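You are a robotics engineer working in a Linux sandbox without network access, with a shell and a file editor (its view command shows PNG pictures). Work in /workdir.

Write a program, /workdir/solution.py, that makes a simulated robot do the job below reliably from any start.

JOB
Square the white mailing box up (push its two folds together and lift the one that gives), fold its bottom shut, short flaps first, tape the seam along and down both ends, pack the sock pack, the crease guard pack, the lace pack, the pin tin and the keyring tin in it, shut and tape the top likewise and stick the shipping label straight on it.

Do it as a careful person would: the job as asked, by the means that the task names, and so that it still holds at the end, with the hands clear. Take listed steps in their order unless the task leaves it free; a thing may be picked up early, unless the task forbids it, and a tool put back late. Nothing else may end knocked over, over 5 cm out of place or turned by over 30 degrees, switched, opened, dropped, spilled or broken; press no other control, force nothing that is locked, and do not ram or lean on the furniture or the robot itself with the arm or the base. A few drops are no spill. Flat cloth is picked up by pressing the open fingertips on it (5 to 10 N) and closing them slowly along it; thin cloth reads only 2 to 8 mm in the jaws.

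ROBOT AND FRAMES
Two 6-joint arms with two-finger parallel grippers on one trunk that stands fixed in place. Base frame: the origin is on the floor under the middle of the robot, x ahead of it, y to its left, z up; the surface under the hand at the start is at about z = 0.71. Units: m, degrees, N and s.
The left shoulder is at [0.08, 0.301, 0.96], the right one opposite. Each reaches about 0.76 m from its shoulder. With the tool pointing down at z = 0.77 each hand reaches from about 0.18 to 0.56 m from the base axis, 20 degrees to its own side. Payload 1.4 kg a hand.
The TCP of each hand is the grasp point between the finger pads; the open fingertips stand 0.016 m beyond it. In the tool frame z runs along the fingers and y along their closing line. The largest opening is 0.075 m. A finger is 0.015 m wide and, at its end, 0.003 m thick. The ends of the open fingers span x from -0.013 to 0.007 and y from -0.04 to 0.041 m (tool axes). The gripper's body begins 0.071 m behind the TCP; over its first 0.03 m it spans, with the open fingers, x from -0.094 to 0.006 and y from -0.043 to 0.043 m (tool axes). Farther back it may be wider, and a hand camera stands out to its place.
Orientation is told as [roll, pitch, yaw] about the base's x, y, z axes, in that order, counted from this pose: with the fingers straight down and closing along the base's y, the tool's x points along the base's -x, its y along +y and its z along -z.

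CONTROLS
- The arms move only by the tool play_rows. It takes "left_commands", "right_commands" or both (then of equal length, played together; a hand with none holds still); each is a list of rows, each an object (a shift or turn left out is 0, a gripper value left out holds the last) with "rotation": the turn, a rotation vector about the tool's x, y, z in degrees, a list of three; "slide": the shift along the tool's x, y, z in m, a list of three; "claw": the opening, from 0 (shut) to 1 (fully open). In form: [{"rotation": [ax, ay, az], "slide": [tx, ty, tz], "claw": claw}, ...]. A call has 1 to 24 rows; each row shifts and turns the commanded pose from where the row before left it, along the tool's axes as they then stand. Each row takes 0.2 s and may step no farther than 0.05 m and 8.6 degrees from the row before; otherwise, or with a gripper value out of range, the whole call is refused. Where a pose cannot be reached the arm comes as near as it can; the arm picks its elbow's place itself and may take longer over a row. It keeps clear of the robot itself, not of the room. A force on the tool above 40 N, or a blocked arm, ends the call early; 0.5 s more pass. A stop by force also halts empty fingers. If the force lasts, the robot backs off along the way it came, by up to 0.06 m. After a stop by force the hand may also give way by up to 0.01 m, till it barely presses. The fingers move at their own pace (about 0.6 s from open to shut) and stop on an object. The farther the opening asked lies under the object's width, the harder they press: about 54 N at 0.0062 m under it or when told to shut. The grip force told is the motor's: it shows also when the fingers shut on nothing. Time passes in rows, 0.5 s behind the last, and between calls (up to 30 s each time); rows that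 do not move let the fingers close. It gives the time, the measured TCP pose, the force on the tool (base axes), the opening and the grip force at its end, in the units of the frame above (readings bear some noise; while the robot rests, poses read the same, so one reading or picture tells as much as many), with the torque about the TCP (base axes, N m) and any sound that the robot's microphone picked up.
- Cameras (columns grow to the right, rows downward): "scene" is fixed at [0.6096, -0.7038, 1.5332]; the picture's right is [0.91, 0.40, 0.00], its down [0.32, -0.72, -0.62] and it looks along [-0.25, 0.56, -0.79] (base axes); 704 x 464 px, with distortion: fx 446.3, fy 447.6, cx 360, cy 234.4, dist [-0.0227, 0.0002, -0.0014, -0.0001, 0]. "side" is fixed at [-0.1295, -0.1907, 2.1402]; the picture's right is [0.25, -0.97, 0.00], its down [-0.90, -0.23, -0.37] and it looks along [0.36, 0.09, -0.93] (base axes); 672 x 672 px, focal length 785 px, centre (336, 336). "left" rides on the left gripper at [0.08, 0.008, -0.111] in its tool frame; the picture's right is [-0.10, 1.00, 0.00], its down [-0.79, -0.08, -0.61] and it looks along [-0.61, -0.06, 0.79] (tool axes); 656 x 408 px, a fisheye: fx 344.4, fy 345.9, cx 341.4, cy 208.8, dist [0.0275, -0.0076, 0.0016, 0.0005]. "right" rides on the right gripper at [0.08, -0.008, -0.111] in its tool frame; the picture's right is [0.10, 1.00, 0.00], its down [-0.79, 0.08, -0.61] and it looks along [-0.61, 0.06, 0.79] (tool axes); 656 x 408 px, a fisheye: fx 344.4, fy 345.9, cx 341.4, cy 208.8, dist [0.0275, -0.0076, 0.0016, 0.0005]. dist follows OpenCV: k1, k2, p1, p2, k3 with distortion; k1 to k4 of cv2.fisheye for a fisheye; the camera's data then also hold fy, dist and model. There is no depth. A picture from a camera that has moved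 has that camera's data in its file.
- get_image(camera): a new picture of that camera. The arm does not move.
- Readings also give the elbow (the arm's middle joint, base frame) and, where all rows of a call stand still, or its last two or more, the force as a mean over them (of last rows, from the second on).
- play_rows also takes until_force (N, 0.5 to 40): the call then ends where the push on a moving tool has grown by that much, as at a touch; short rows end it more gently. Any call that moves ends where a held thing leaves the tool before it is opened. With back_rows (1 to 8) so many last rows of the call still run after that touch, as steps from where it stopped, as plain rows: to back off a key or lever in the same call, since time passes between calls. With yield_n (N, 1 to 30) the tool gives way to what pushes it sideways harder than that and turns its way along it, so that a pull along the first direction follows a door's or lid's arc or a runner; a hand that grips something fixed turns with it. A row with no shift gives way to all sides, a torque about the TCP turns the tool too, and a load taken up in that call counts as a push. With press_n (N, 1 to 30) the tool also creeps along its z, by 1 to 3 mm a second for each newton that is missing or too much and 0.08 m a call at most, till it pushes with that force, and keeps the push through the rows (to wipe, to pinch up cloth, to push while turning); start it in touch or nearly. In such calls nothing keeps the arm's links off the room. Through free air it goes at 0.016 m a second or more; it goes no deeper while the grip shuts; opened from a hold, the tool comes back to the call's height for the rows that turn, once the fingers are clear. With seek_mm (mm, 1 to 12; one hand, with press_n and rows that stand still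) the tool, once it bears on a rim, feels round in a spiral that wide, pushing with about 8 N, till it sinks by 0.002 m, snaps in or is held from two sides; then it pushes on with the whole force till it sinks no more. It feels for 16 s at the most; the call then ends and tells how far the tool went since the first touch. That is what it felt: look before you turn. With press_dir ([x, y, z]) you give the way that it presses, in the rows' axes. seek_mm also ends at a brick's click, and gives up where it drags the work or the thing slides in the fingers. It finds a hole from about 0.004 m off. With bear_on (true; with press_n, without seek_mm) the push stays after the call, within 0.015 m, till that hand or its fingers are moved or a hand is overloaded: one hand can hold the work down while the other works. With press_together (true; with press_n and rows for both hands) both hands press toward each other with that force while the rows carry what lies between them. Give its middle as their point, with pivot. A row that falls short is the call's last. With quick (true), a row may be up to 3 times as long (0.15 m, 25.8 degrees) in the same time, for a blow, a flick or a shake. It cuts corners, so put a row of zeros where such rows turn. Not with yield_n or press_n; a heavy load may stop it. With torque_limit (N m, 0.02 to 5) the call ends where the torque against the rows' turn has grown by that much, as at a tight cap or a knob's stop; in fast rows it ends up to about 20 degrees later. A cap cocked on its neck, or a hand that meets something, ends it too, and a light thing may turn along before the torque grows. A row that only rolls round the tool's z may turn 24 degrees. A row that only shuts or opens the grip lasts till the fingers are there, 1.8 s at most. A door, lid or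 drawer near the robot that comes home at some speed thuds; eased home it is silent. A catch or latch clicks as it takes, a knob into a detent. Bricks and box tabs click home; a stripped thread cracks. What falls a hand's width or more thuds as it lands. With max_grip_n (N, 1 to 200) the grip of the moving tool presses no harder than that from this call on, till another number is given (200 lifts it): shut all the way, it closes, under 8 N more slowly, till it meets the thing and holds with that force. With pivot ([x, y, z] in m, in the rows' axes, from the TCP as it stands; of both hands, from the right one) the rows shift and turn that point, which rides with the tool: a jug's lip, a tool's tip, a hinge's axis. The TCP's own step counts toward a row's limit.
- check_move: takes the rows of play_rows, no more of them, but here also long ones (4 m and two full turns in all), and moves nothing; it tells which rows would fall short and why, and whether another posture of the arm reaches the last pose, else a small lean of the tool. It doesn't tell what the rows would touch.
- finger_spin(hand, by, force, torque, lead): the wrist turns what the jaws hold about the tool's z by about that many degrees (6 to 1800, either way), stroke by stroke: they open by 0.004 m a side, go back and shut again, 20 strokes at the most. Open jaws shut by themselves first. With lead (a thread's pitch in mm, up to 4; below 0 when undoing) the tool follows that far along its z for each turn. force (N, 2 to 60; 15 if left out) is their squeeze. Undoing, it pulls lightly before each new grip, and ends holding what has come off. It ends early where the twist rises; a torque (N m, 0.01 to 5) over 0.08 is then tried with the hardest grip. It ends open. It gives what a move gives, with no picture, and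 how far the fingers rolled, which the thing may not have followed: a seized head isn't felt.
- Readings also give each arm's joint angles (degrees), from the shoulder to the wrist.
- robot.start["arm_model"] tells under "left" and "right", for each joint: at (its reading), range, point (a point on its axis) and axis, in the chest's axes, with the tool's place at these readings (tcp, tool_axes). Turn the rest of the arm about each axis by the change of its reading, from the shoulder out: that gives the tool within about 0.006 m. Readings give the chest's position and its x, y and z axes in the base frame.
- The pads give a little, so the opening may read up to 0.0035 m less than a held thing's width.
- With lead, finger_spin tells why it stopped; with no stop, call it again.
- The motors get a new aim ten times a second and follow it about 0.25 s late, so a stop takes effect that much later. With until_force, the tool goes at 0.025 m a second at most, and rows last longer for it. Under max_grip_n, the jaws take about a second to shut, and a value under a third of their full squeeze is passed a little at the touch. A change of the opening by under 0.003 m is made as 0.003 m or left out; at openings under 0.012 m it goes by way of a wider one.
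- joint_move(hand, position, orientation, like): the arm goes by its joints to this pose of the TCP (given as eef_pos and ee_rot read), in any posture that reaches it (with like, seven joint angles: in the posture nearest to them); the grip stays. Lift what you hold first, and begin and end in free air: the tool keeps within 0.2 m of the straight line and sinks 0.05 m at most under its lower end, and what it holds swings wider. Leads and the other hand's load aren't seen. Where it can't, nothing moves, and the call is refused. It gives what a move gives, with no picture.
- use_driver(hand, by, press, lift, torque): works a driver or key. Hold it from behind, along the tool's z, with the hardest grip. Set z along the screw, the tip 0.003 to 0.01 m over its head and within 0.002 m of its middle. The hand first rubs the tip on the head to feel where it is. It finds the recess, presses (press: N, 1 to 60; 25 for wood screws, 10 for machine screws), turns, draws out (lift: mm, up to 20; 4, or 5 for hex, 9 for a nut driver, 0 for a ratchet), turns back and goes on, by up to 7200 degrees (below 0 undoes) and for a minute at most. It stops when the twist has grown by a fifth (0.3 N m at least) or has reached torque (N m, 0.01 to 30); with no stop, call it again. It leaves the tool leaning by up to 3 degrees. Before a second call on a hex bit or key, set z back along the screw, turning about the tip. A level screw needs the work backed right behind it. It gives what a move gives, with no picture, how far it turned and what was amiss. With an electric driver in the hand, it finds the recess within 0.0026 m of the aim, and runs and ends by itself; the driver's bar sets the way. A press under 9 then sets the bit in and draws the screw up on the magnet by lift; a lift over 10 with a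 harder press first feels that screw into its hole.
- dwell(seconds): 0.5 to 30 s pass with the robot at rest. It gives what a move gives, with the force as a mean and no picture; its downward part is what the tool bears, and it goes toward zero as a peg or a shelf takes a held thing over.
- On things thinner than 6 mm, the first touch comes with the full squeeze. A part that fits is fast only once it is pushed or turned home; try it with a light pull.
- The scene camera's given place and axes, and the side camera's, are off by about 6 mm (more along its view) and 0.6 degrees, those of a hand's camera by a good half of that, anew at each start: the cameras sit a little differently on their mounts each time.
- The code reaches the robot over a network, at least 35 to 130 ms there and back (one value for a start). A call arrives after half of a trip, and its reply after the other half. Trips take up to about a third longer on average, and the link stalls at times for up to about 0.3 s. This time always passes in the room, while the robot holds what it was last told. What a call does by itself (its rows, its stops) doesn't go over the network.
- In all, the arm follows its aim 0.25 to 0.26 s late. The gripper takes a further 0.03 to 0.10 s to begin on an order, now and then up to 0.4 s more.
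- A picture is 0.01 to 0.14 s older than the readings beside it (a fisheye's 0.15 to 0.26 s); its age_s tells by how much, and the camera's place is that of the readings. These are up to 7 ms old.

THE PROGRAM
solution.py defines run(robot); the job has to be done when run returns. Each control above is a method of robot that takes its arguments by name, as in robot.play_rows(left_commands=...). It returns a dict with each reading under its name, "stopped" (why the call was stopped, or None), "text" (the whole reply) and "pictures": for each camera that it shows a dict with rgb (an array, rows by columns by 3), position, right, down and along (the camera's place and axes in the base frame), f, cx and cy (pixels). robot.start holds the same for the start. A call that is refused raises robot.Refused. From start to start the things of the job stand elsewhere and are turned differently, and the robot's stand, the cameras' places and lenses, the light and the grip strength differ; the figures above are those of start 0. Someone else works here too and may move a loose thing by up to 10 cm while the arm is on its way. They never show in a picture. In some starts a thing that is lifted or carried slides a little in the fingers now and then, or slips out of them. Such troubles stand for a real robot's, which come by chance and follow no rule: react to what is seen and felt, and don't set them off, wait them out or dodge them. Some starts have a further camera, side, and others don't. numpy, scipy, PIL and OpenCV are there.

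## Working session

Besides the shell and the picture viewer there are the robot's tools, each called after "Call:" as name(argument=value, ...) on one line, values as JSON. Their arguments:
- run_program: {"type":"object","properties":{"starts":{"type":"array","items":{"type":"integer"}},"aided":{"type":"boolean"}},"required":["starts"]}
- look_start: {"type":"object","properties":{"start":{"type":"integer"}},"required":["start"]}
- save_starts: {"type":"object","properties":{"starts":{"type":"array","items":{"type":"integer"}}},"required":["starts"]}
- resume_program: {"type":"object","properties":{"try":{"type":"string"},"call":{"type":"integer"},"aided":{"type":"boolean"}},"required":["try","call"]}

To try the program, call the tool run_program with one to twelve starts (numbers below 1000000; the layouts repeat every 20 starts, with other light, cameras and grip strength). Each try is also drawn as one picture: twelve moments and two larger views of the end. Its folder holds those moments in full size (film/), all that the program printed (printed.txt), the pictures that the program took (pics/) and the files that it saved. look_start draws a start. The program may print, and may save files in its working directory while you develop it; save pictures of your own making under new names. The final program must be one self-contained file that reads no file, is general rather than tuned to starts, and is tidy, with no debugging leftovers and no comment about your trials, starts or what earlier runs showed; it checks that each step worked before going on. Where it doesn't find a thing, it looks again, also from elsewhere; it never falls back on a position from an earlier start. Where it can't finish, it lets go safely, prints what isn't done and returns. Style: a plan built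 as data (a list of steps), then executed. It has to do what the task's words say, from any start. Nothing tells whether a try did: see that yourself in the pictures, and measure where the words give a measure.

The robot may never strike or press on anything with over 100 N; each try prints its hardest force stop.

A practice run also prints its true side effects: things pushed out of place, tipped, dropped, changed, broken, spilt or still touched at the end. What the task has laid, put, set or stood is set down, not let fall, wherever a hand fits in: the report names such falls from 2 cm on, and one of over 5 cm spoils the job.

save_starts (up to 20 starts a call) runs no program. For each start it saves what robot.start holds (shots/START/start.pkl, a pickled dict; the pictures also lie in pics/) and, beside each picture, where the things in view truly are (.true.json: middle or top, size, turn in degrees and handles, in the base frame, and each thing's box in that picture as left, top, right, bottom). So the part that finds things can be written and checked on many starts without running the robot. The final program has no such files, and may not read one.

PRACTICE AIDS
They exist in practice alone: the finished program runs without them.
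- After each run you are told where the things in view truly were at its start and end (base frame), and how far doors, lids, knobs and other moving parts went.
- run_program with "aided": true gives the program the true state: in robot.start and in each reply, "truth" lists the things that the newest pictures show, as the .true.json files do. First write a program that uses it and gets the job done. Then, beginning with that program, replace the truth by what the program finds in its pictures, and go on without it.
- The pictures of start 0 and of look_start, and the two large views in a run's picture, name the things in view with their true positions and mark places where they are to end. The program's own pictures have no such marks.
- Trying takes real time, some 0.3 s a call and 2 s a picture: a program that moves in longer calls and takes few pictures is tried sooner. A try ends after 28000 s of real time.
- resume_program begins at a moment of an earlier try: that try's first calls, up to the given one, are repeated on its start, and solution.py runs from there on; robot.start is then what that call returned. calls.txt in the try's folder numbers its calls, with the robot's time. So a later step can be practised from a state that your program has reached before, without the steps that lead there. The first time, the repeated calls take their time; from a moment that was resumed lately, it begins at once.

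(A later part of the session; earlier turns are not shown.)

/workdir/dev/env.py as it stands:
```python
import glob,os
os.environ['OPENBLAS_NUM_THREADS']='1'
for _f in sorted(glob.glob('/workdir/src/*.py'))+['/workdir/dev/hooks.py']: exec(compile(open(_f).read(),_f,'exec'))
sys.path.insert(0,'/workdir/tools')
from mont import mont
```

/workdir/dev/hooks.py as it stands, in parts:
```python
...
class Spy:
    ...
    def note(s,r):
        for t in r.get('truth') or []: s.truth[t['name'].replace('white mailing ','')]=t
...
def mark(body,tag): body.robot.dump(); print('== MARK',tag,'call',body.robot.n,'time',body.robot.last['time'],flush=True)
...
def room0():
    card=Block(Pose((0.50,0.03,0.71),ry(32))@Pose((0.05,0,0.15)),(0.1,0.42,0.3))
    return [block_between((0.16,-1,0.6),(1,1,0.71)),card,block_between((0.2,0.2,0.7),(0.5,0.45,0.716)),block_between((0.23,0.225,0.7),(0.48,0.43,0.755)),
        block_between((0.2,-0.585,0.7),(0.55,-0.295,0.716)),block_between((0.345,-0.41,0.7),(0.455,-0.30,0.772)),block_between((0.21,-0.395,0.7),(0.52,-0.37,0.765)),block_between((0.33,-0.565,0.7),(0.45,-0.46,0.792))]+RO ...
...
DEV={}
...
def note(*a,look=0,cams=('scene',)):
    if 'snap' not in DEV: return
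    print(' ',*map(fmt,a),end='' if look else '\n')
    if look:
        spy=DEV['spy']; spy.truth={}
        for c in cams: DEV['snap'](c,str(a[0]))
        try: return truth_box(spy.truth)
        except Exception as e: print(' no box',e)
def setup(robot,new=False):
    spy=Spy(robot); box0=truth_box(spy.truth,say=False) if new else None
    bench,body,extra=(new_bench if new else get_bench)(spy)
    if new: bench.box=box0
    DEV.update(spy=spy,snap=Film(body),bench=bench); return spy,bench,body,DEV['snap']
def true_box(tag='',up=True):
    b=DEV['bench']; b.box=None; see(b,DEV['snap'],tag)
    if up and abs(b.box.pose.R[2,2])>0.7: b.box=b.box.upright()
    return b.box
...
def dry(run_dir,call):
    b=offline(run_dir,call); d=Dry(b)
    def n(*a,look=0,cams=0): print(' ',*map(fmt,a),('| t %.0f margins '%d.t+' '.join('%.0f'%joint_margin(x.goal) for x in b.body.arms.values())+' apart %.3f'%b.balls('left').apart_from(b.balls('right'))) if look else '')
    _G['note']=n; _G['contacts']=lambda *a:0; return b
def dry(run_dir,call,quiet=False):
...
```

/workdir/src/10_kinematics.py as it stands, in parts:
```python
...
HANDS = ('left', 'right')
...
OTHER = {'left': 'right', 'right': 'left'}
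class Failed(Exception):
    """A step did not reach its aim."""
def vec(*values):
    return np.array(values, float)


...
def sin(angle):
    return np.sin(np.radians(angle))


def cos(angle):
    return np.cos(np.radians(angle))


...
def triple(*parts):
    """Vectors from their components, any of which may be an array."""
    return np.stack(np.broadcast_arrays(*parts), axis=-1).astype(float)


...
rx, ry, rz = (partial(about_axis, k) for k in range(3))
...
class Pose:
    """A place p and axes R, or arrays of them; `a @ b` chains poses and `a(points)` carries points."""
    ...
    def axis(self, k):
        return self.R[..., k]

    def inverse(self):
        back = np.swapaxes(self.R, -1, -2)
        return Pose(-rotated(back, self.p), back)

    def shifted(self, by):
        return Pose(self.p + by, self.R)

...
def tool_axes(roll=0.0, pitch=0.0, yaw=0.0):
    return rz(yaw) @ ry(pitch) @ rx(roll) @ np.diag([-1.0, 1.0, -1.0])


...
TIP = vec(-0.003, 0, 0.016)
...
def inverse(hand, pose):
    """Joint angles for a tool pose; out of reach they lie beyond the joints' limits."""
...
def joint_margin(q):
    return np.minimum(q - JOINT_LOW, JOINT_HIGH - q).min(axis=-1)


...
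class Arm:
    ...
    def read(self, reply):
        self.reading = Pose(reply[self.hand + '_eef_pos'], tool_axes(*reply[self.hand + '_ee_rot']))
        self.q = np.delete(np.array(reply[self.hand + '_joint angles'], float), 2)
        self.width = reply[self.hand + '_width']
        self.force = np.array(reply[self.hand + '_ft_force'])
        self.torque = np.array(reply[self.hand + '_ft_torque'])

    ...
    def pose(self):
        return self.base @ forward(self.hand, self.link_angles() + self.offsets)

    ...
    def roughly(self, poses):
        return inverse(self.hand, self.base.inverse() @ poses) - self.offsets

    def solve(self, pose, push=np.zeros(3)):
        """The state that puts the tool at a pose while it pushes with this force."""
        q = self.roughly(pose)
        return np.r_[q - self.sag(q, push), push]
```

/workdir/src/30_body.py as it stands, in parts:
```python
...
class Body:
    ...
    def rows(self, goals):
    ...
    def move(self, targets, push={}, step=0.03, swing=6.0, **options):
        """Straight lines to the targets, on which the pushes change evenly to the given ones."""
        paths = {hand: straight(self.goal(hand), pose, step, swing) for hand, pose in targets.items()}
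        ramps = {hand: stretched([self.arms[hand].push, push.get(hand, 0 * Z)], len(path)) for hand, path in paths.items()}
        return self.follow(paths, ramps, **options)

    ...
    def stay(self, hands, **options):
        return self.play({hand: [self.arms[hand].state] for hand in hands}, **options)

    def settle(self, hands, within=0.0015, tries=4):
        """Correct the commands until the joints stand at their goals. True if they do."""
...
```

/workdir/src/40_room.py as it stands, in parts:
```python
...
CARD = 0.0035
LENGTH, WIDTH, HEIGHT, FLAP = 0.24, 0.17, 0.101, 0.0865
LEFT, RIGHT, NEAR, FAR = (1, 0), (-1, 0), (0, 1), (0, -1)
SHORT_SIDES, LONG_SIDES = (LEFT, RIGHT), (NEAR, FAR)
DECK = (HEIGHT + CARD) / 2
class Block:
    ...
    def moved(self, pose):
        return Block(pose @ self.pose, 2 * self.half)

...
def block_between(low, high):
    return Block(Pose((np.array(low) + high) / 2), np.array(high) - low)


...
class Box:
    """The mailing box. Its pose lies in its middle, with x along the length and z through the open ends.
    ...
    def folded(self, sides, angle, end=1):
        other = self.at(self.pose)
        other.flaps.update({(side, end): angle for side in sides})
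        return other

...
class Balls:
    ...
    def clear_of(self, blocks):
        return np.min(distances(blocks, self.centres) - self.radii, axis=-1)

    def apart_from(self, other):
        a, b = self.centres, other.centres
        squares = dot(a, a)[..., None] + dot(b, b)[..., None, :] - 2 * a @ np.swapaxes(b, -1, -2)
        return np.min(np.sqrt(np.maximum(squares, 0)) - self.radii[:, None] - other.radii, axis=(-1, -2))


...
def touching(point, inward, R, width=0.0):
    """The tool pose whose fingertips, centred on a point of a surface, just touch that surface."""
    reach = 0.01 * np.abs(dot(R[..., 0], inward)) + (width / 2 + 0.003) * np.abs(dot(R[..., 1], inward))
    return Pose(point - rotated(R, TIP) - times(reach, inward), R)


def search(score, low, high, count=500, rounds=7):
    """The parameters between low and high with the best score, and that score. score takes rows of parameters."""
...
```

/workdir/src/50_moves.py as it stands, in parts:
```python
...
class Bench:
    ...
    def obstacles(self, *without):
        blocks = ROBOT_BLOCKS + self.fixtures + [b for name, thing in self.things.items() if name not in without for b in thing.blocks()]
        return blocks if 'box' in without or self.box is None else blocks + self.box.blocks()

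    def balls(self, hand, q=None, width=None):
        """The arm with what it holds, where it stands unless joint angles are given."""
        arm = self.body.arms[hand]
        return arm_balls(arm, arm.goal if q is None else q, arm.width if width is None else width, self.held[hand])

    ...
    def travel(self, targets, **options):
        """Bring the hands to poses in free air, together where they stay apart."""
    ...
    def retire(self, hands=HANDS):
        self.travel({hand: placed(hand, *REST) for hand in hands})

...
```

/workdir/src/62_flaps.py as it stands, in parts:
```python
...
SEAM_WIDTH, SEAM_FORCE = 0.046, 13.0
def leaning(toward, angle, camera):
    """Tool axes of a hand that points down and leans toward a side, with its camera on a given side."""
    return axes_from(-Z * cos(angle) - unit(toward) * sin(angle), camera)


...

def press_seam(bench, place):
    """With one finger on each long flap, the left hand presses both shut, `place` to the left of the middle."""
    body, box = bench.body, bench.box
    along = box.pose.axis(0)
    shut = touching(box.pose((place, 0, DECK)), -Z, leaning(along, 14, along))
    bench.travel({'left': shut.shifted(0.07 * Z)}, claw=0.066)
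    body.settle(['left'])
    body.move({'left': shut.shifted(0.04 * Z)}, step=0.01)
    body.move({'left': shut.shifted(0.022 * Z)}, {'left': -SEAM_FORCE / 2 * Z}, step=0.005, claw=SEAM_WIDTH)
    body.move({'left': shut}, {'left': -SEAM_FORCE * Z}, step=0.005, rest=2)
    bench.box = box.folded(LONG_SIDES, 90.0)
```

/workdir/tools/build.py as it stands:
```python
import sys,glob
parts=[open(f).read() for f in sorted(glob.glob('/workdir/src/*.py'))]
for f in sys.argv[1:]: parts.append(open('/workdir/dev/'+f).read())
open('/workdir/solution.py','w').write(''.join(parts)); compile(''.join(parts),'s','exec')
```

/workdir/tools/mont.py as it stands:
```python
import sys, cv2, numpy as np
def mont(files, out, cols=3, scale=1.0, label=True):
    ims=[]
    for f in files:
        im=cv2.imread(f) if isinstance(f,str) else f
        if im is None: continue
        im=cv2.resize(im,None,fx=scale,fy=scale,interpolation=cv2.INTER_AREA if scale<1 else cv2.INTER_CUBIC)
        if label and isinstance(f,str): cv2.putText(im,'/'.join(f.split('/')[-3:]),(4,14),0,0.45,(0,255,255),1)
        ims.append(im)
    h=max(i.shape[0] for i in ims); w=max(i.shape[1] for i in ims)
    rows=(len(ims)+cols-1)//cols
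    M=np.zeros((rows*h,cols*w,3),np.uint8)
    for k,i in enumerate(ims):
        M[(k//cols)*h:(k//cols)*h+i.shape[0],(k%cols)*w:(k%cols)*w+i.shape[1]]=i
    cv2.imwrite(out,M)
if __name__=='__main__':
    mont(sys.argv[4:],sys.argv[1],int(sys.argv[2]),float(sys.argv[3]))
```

```bash
cd /workdir
cat > src/65_tape.py <<'EOF'


# ---------------------------------------------------------------- the tape gun

# The gun's axes: the origin is in the middle of the roll, x points from the handle to the head, z is up when it lies.
ROLLER, ROLLER_RADIUS, BLADE = vec(0.105, -0.0608, 0), 0.012, vec(0.094, -0.034, 0)
GUN_CENTRE, GUN_WEIGHT = vec(-0.01, -0.012, 0), 4.3
GUN_GRIPS = {'right': Pose((-0.112, -0.028, 0), tool_axes()), 'left': Pose((-0.158, -0.028, 0), tool_axes(0, -140, 0))}
GUN_BALLS = np.array([(0.03 * cos(a), 0.03 * sin(a), 0, 0.03) for a in range(0, 360, 60)]
                     + [(0.1, -0.055, z, 0.018) for z in (-0.012, 0.012)] + [(0.07, -0.045, 0, 0.025)])
GUN_PARTS = [((-0.054, -0.054, -0.035), (0.054, 0.054, 0.028)), ((-0.19, -0.04, -0.035), (-0.05, -0.016, 0.017)),
             ((0.05, -0.075, -0.035), (0.12, -0.02, 0.028))]


class Gun:
    def __init__(self, pose):
        self.pose = pose

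    def blocks(self):
        return [block_between(*part).moved(self.pose) for part in GUN_PARTS]


def bear_gun(bench, hand):
    """From now on this hand carries the gun, or none does."""
    for name, arm in bench.body.arms.items():
        inside = GUN_GRIPS[name].inverse()
        target = arm.target
        arm.carried, arm.contact = ([(inside(GUN_CENTRE), -GUN_WEIGHT * Z)], inside(ROLLER)) if name == hand else ([], TIP)
        arm.goal = arm.solve(target, arm.push)[:6]
        bench.held[name] = np.column_stack([inside(GUN_BALLS[:, :3]), GUN_BALLS[:, 3]]) if name == hand else None


def grip_handle(body, hand, grip):
    body.settle([hand])
    body.move({hand: grip}, step=0.015)
    body.grip([hand], 0)
    note('handle', hand, body.arms[hand].width) #DEV
    if not 0.016 < body.arms[hand].width < 0.027 and 'snap' in DEV: #DEVFIX
        raise Failed('the handle of the tape gun is not in the hand')


def take_gun(bench):
    body = bench.body
    grip = bench.things['gun'].pose @ GUN_GRIPS['right']
    bench.travel({'right': grip @ Pose(-0.06 * Z)}, claw=0.05)
    grip_handle(body, 'right', grip)
    bear_gun(bench, 'right')
    body.move({'right': grip.shifted(0.09 * Z)}, step=0.012)
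    del bench.things['gun']


def meeting_place(bench):
    """A pose of the gun, in free air, in which both hands can hold its handle."""
    blocks = bench.obstacles()

    def poses(rows):
        return Pose(rows[..., :3], rz(rows[..., 3]) @ ry(rows[..., 4]) @ rx(rows[..., 5]))

    def score(rows):
        gun, margins = poses(rows[:, None]), []
        for hand in HANDS:
            q = bench.body.arms[hand].roughly(gun @ GUN_GRIPS[hand] @ Pose([0 * Z, -0.06 * Z]))
            margins += [joint_margin(q) / 20, bench.balls(hand, q, 0.05).clear_of(blocks) / 0.05]
        return np.minimum(np.min(margins, axis=(0, 2)), 1) + sin(rows[:, 4]) / 10

    best, margin = search(score, (0.35, -0.2, 0.95, -60, -10, 45), (0.6, 0.2, 1.25, 60, 45, 135), count=150)
    note('meet', best, margin) #DEV
    return poses(best)


def pass_gun(bench, taker):
    body, giver, gun = bench.body, OTHER[taker], meeting_place(bench)
    grips = {hand: gun @ GUN_GRIPS[hand] for hand in HANDS}
    bench.travel({giver: grips[giver]})
    bench.travel({taker: grips[taker] @ Pose(-0.06 * Z)}, claw=0.06)
    body.settle([giver])
    note('offered', look=1, cams=('left', 'right', 'scene')) #DEV
    grip_handle(body, taker, grips[taker])
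    bear_gun(bench, taker)
    body.stay(HANDS, claw={giver: 0.06, taker: 0}, rest=4)
    body.move({giver: grips[giver] @ Pose(-0.06 * Z)}, step=0.015)


def rolling(box, along, up, tilt):
    """The left hand's pose with the gun's roller `along` the seam, from left to right, and `up` from the flaps.

    The handle trails by `tilt`."""
    axes = np.column_stack([-Z, X, -Y]) @ rz(-tilt)
    return box.pose @ Pose(triple(-along, 0, DECK + up), axes) @ Pose(-ROLLER) @ GUN_GRIPS['left']
EOF
python3 - <<'EOF'
p='/workdir/src/62_flaps.py'; s=open(p).read()
a=s.index('def press_seam')
s=s[:a]+'''def press_seam(bench, place):
    """With one finger on each long flap, the right hand presses both shut, `place` to the right of the middle."""
    body, box = bench.body, bench.box
    outward = -box.pose.axis(0)
    shut = touching(box.pose((-place, 0, DECK)), -Z, leaning(outward, 14, outward))
    bench.travel({'right': shut.shifted(0.07 * Z)}, claw=0.066)
    body.settle(['right'])
    body.move({'right': shut.shifted(0.04 * Z)}, step=0.01)
    body.move({'right': shut.shifted(0.022 * Z)}, {'right': -SEAM_FORCE / 2 * Z}, step=0.005, claw=SEAM_WIDTH)
    body.move({'right': shut}, {'right': -SEAM_FORCE * Z}, step=0.005, rest=2)
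    bench.box = box.folded(LONG_SIDES, 90.0)
'''
open(p,'w').write(s)
EOF
cat > dev/x20.py <<'EOF'
GUN0=Pose((0.3996,-0.3551,0.745))
def room1(bench):
    bench.fixtures=room0()[:5]+room0()[7:8]
    bench.things['gun']=Gun(GUN0)
def go(bench):
    body=bench.body; box=bench.box; arm=body.arms['left']; room1(bench); bench.retire(['left']); take_gun(bench); note('lifted',look=1,cams=('right','scene'))
    pass_gun(bench,'left'); note('passed',look=1,cams=('left','right','scene')); mark(body,'passed')
    e=LENGTH/2+CARD; r=ROLLER_RADIUS; g=25
    bench.travel({'left':rolling(box,-e-r-0.05,0.04,g)}); press_seam(bench,0.06)
    body.move({'left':rolling(box,-e-r-0.015,-0.025,g)}); body.settle(['left'])
    note('ready',arm.miss,look=1,cams=('right','left','side','scene')); mark(body,'ready')
def run(robot):
    spy,bench,body,snap=setup(robot); true_box('held'); go(bench); print([k for k in spy.truth if 'box' not in k])
EOF
cat > dev/t5.py <<'EOF'
exec(open('/workdir/dev/env.py').read()); exec(open('/workdir/dev/x20.py').read()); mark=lambda *a:0
b=dry('runs/054_start40',129); b.box=Box(Pose((0.338,-0.029,0.846),rz(87))).folded(SHORT_SIDES,90).folded(LONG_SIDES,52); go(b); a=b.body.arms['left']
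for g in (-30,-10,10,20,30,40):
    print(g,[int(joint_margin(a.roughly(rolling(b.box,x,0.012,g)))) for x in (-0.14,-0.07,0,0.07,0.14,0.2)],[int(1000*b.balls('left',a.roughly(rolling(b.box,x,0.012,g))).apart_from(b.balls('right'))) for x in (-0.14,-0.1,-0.07,-0.04,0)])
EOF
sed -n 128,131p runs/054_start40/calls.txt; python3 dev/t5.py; python3 tools/build.py hooks.py x20.py
```

```text
128 245.1 s play_rows
129 245.9 s play_rows
130 246.0 s get_image
131 246.2 s get_image
  handle right 0 
  lifted | t 14 jl 12 rooml 65 apart 69 jr 19 roomr 13
  meet [  0.532  -0.042   1.039 -30.96   45.     51.254] 1.071 
  offered | t 25 jr 26 roomr 50 apart 66 jl 19 rooml 151
  handle left 0 
  passed | t 32 jl 39 rooml 61 apart 14 jr 23 roomr 161
  ready [ 0.     0.001 -0.   ] | t 51 jl 27 rooml 55 apart 67 jr 16 roomr 115
-30 [-40, -60, -79, -95, -108, -118] [9, -14, -20, -10, 17]
-10 [8, -4, -42, -65, -82, -94] [117, 81, 53, 28, 17]
10 [27, 26, 22, 16, -21, -50] [144, 107, 81, 57, 25]
20 [33, 35, 36, 34, 30, 22] [146, 112, 87, 63, 38]
30 [38, 44, 47, 49, 48, 46] [147, 113, 90, 69, 41]
40 [39, 52, 51, 52, 58, 56] [148, 114, 91, 72, 41]
```

```bash
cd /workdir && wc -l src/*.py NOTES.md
```

```text
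  284 src/10_kinematics.py
  214 src/20_cameras.py
  191 src/30_body.py
  154 src/40_room.py
  101 src/50_moves.py
  108 src/55_square.py
   73 src/60_box.py
  126 src/62_flaps.py
   89 src/65_tape.py
   51 NOTES.md
 1391 total
```

Call:
resume_program(try="054_start40", call=129, aided=true)

```text
start 40: the program ran to its end; ended at 326 s after 51 calls; force stops 0; side effects: tape gun is still touched; prize carton front bottom is still touched; prize carton back bottom is still touched; picture: runs/055_start40/film.png
truly, at the start (base frame, m): white mailing box middle [0.335, 0.035, 0.712], turned -90.0 degrees; sock pack middle [0.445, 0.37, 0.735], turned -90.0 degrees; white mailing box inside top [0.29, 0.035, 0.798], turned -90.0 degrees; crease guard pack middle [0.35, 0.375, 0.733], turned -90.0 degrees; lace pack middle [0.26, 0.38, 0.729], turned -90.0 degrees; pin tin middle [0.405, 0.25, 0.729], turned -90.0 degrees; keyring tin middle [0.29, 0.255, 0.727], turned -90.0 degrees; shipping label middle [0.37, -0.512, 0.791], turned -90.0 degrees; white mailing box front bottom flap middle [0.241, 0.035, 0.712], turned to 0.0 degrees (shut 90.0, open 0.0); white mailing box left bottom flap middle [0.245, 0.07, 0.719], turned to 0.0 degrees (shut 90.0, open 0.0); white mailing box left wall middle [0.335, 0.07, 0.719], turned to 2.0 degrees (shut 90.0, open 0.0); white mailing box back bottom flap middle [0.241, -0.135, 0.722], turned to 0.0 degrees (shut 90.0, open 0.0); white mailing box back wall middle [0.335, -0.135, 0.722], turned to 178.0 degrees (shut 90.0, open 0.0); white mailing box right bottom flap middle [0.245, -0.17, 0.715], turned to -0.0 degrees (shut 90.0, open 0.0); white mailing box right wall middle [0.335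, -0.17, 0.715], turned to 2.0 degrees (shut 90.0, open 0.0); white mailing box front top flap middle [0.429, 0.035, 0.712], turned to 0.0 degrees (shut 90.0, open 0.0)
truly, at the end (base frame, m): white mailing box middle [0.247, -0.029, 0.846], turned -71.0 degrees; sock pack middle [0.445, 0.37, 0.735], turned -90.0 degrees; white mailing box inside top [0.329, -0.001, 0.891], turned -71.0 degrees; crease guard pack middle [0.35, 0.375, 0.733], turned -90.0 degrees; pin tin middle [0.405, 0.25, 0.729], turned -90.0 degrees; shipping label middle [0.37, -0.512, 0.791], turned -90.0 degrees; white mailing box right bottom flap middle [0.357, -0.077, 0.893], turned to 90.3 degrees (shut 90.0, open 0.0); white mailing box right wall middle [0.37, -0.119, 0.846], turned to 87.9 degrees (shut 90.0, open 0.0); white mailing box front bottom flap middle [0.288, -0.015, 0.904], turned to 80.9 degrees (shut 90.0, open 0.0); white mailing box back bottom flap middle [0.38, 0.01, 0.922], turned to 54.3 degrees (shut 90.0, open 0.0); red tape gun middle [0.36, 0.245, 0.977], turned -86.0 degrees; white mailing box back wall middle [0.413, 0.022, 0.846], turned to 92.1 degrees (shut 90.0, open 0.0); white mailing box right top flap middle [0.369, -0.119, 0.756], turned to -0.0 degrees (shut 90.0, open 0.0); white mailing box left bottom flap middle [0.304, 0.071, 0.892], turned to 91.0 degrees (shut 90.0, open 0.0); white mailing box front top flap middle [0.246, -0.029, 0.753], turned to -2.1 degrees (shut 90.0, open 0.0); white mailing box back top flap middle [0.41, 0.021, 0.753], turned to 4.9 degrees (shut 90.0, open 0.0)
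truly, parts that move: white mailing box front bottom flap turns from 90 (shut) to 0 (open) degrees: 0 at the start, 0 to 87.8 on the way, 80.9 at the end; white mailing box left bottom flap turns from 90 (shut) to 0 (open) degrees: 0 at the start, 0 to 91.1 on the way, 91 at the end; white mailing box left wall turns from 90 (shut) to 0 (open) degrees: 2 at the start, 2 to 90.4 on the way, 87.7 at the end; white mailing box back bottom flap turns from 90 (shut) to 0 (open) degrees: 0 at the start, 0 to 85.8 on the way, 54.3 at the end; white mailing box back wall turns from 90 (shut) to 0 (open) degrees: 178 at the start, 89.6 to 178 on the way, 92.1 at the end; white mailing box right bottom flap turns from 90 (shut) to 0 (open) degrees: -0 at the start, -0 to 90.5 on the way, 90.3 at the end; white mailing box right wall turns from 90 (shut) to 0 (open) degrees: 2 at the start, 2 to 90.4 on the way, 87.9 at the end; white mailing box front top flap turns from 90 (shut) to 0 (open) degrees: 0 at the start, -2.1 to 1.5 on the way, -2.1 at the end
== RESUMED 137
  held   box [ 0.338 -0.029  0.846] u [ 0.05  1.   -0.  ] w [ 0. -0. -1.] yaw 87.0 corner 90.0 fit mm 0.6/10 B:91,90,52,50 T:0,0,1,0
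  handle right 0.0219
  lifted   box [ 0.338 -0.03   0.846] u [ 0.05  1.   -0.  ] w [-0. -0. -1.] yaw 87.0 corner 90.0 fit mm 0.8/5 B:0,90,52,0 T:0,-0,0,0
  meet [  0.532  -0.042   1.039 -30.96   45.     51.254] 1.071
  offered   box [ 0.354 -0.014  0.846] u [-0.09  1.   -0.  ] w [-0. -0. -1.] yaw 95.4 corner 90.0 fit mm 0.4/8 B:91,90,51,47 T:0,0,0,0
  handle left 0.0219
  passed   box [ 0.354 -0.014  0.846] u [-0.09  1.   -0.  ] w [-0. -0. -1.] yaw 95.4 corner 90.0 fit mm 0.4/8 B:91,90,51,47 T:0,0,0,0
== MARK passed call 170 time 297.3
  ready [ 0.01   0.02  -0.006]   box [ 0.33  -0.003  0.846] u [-0.32  0.95  0.  ] w [-0.  0. -1.] yaw 108.9 corner 92.1 fit mm 0.6/10 B:91,90,81,54 T:0,-0,-2,5
== MARK ready call 188 time 325.9
['sock pack', 'crease guard pack', 'lace pack', 'pin tin', 'keyring tin', 'shipping label', 'red tape gun']
```

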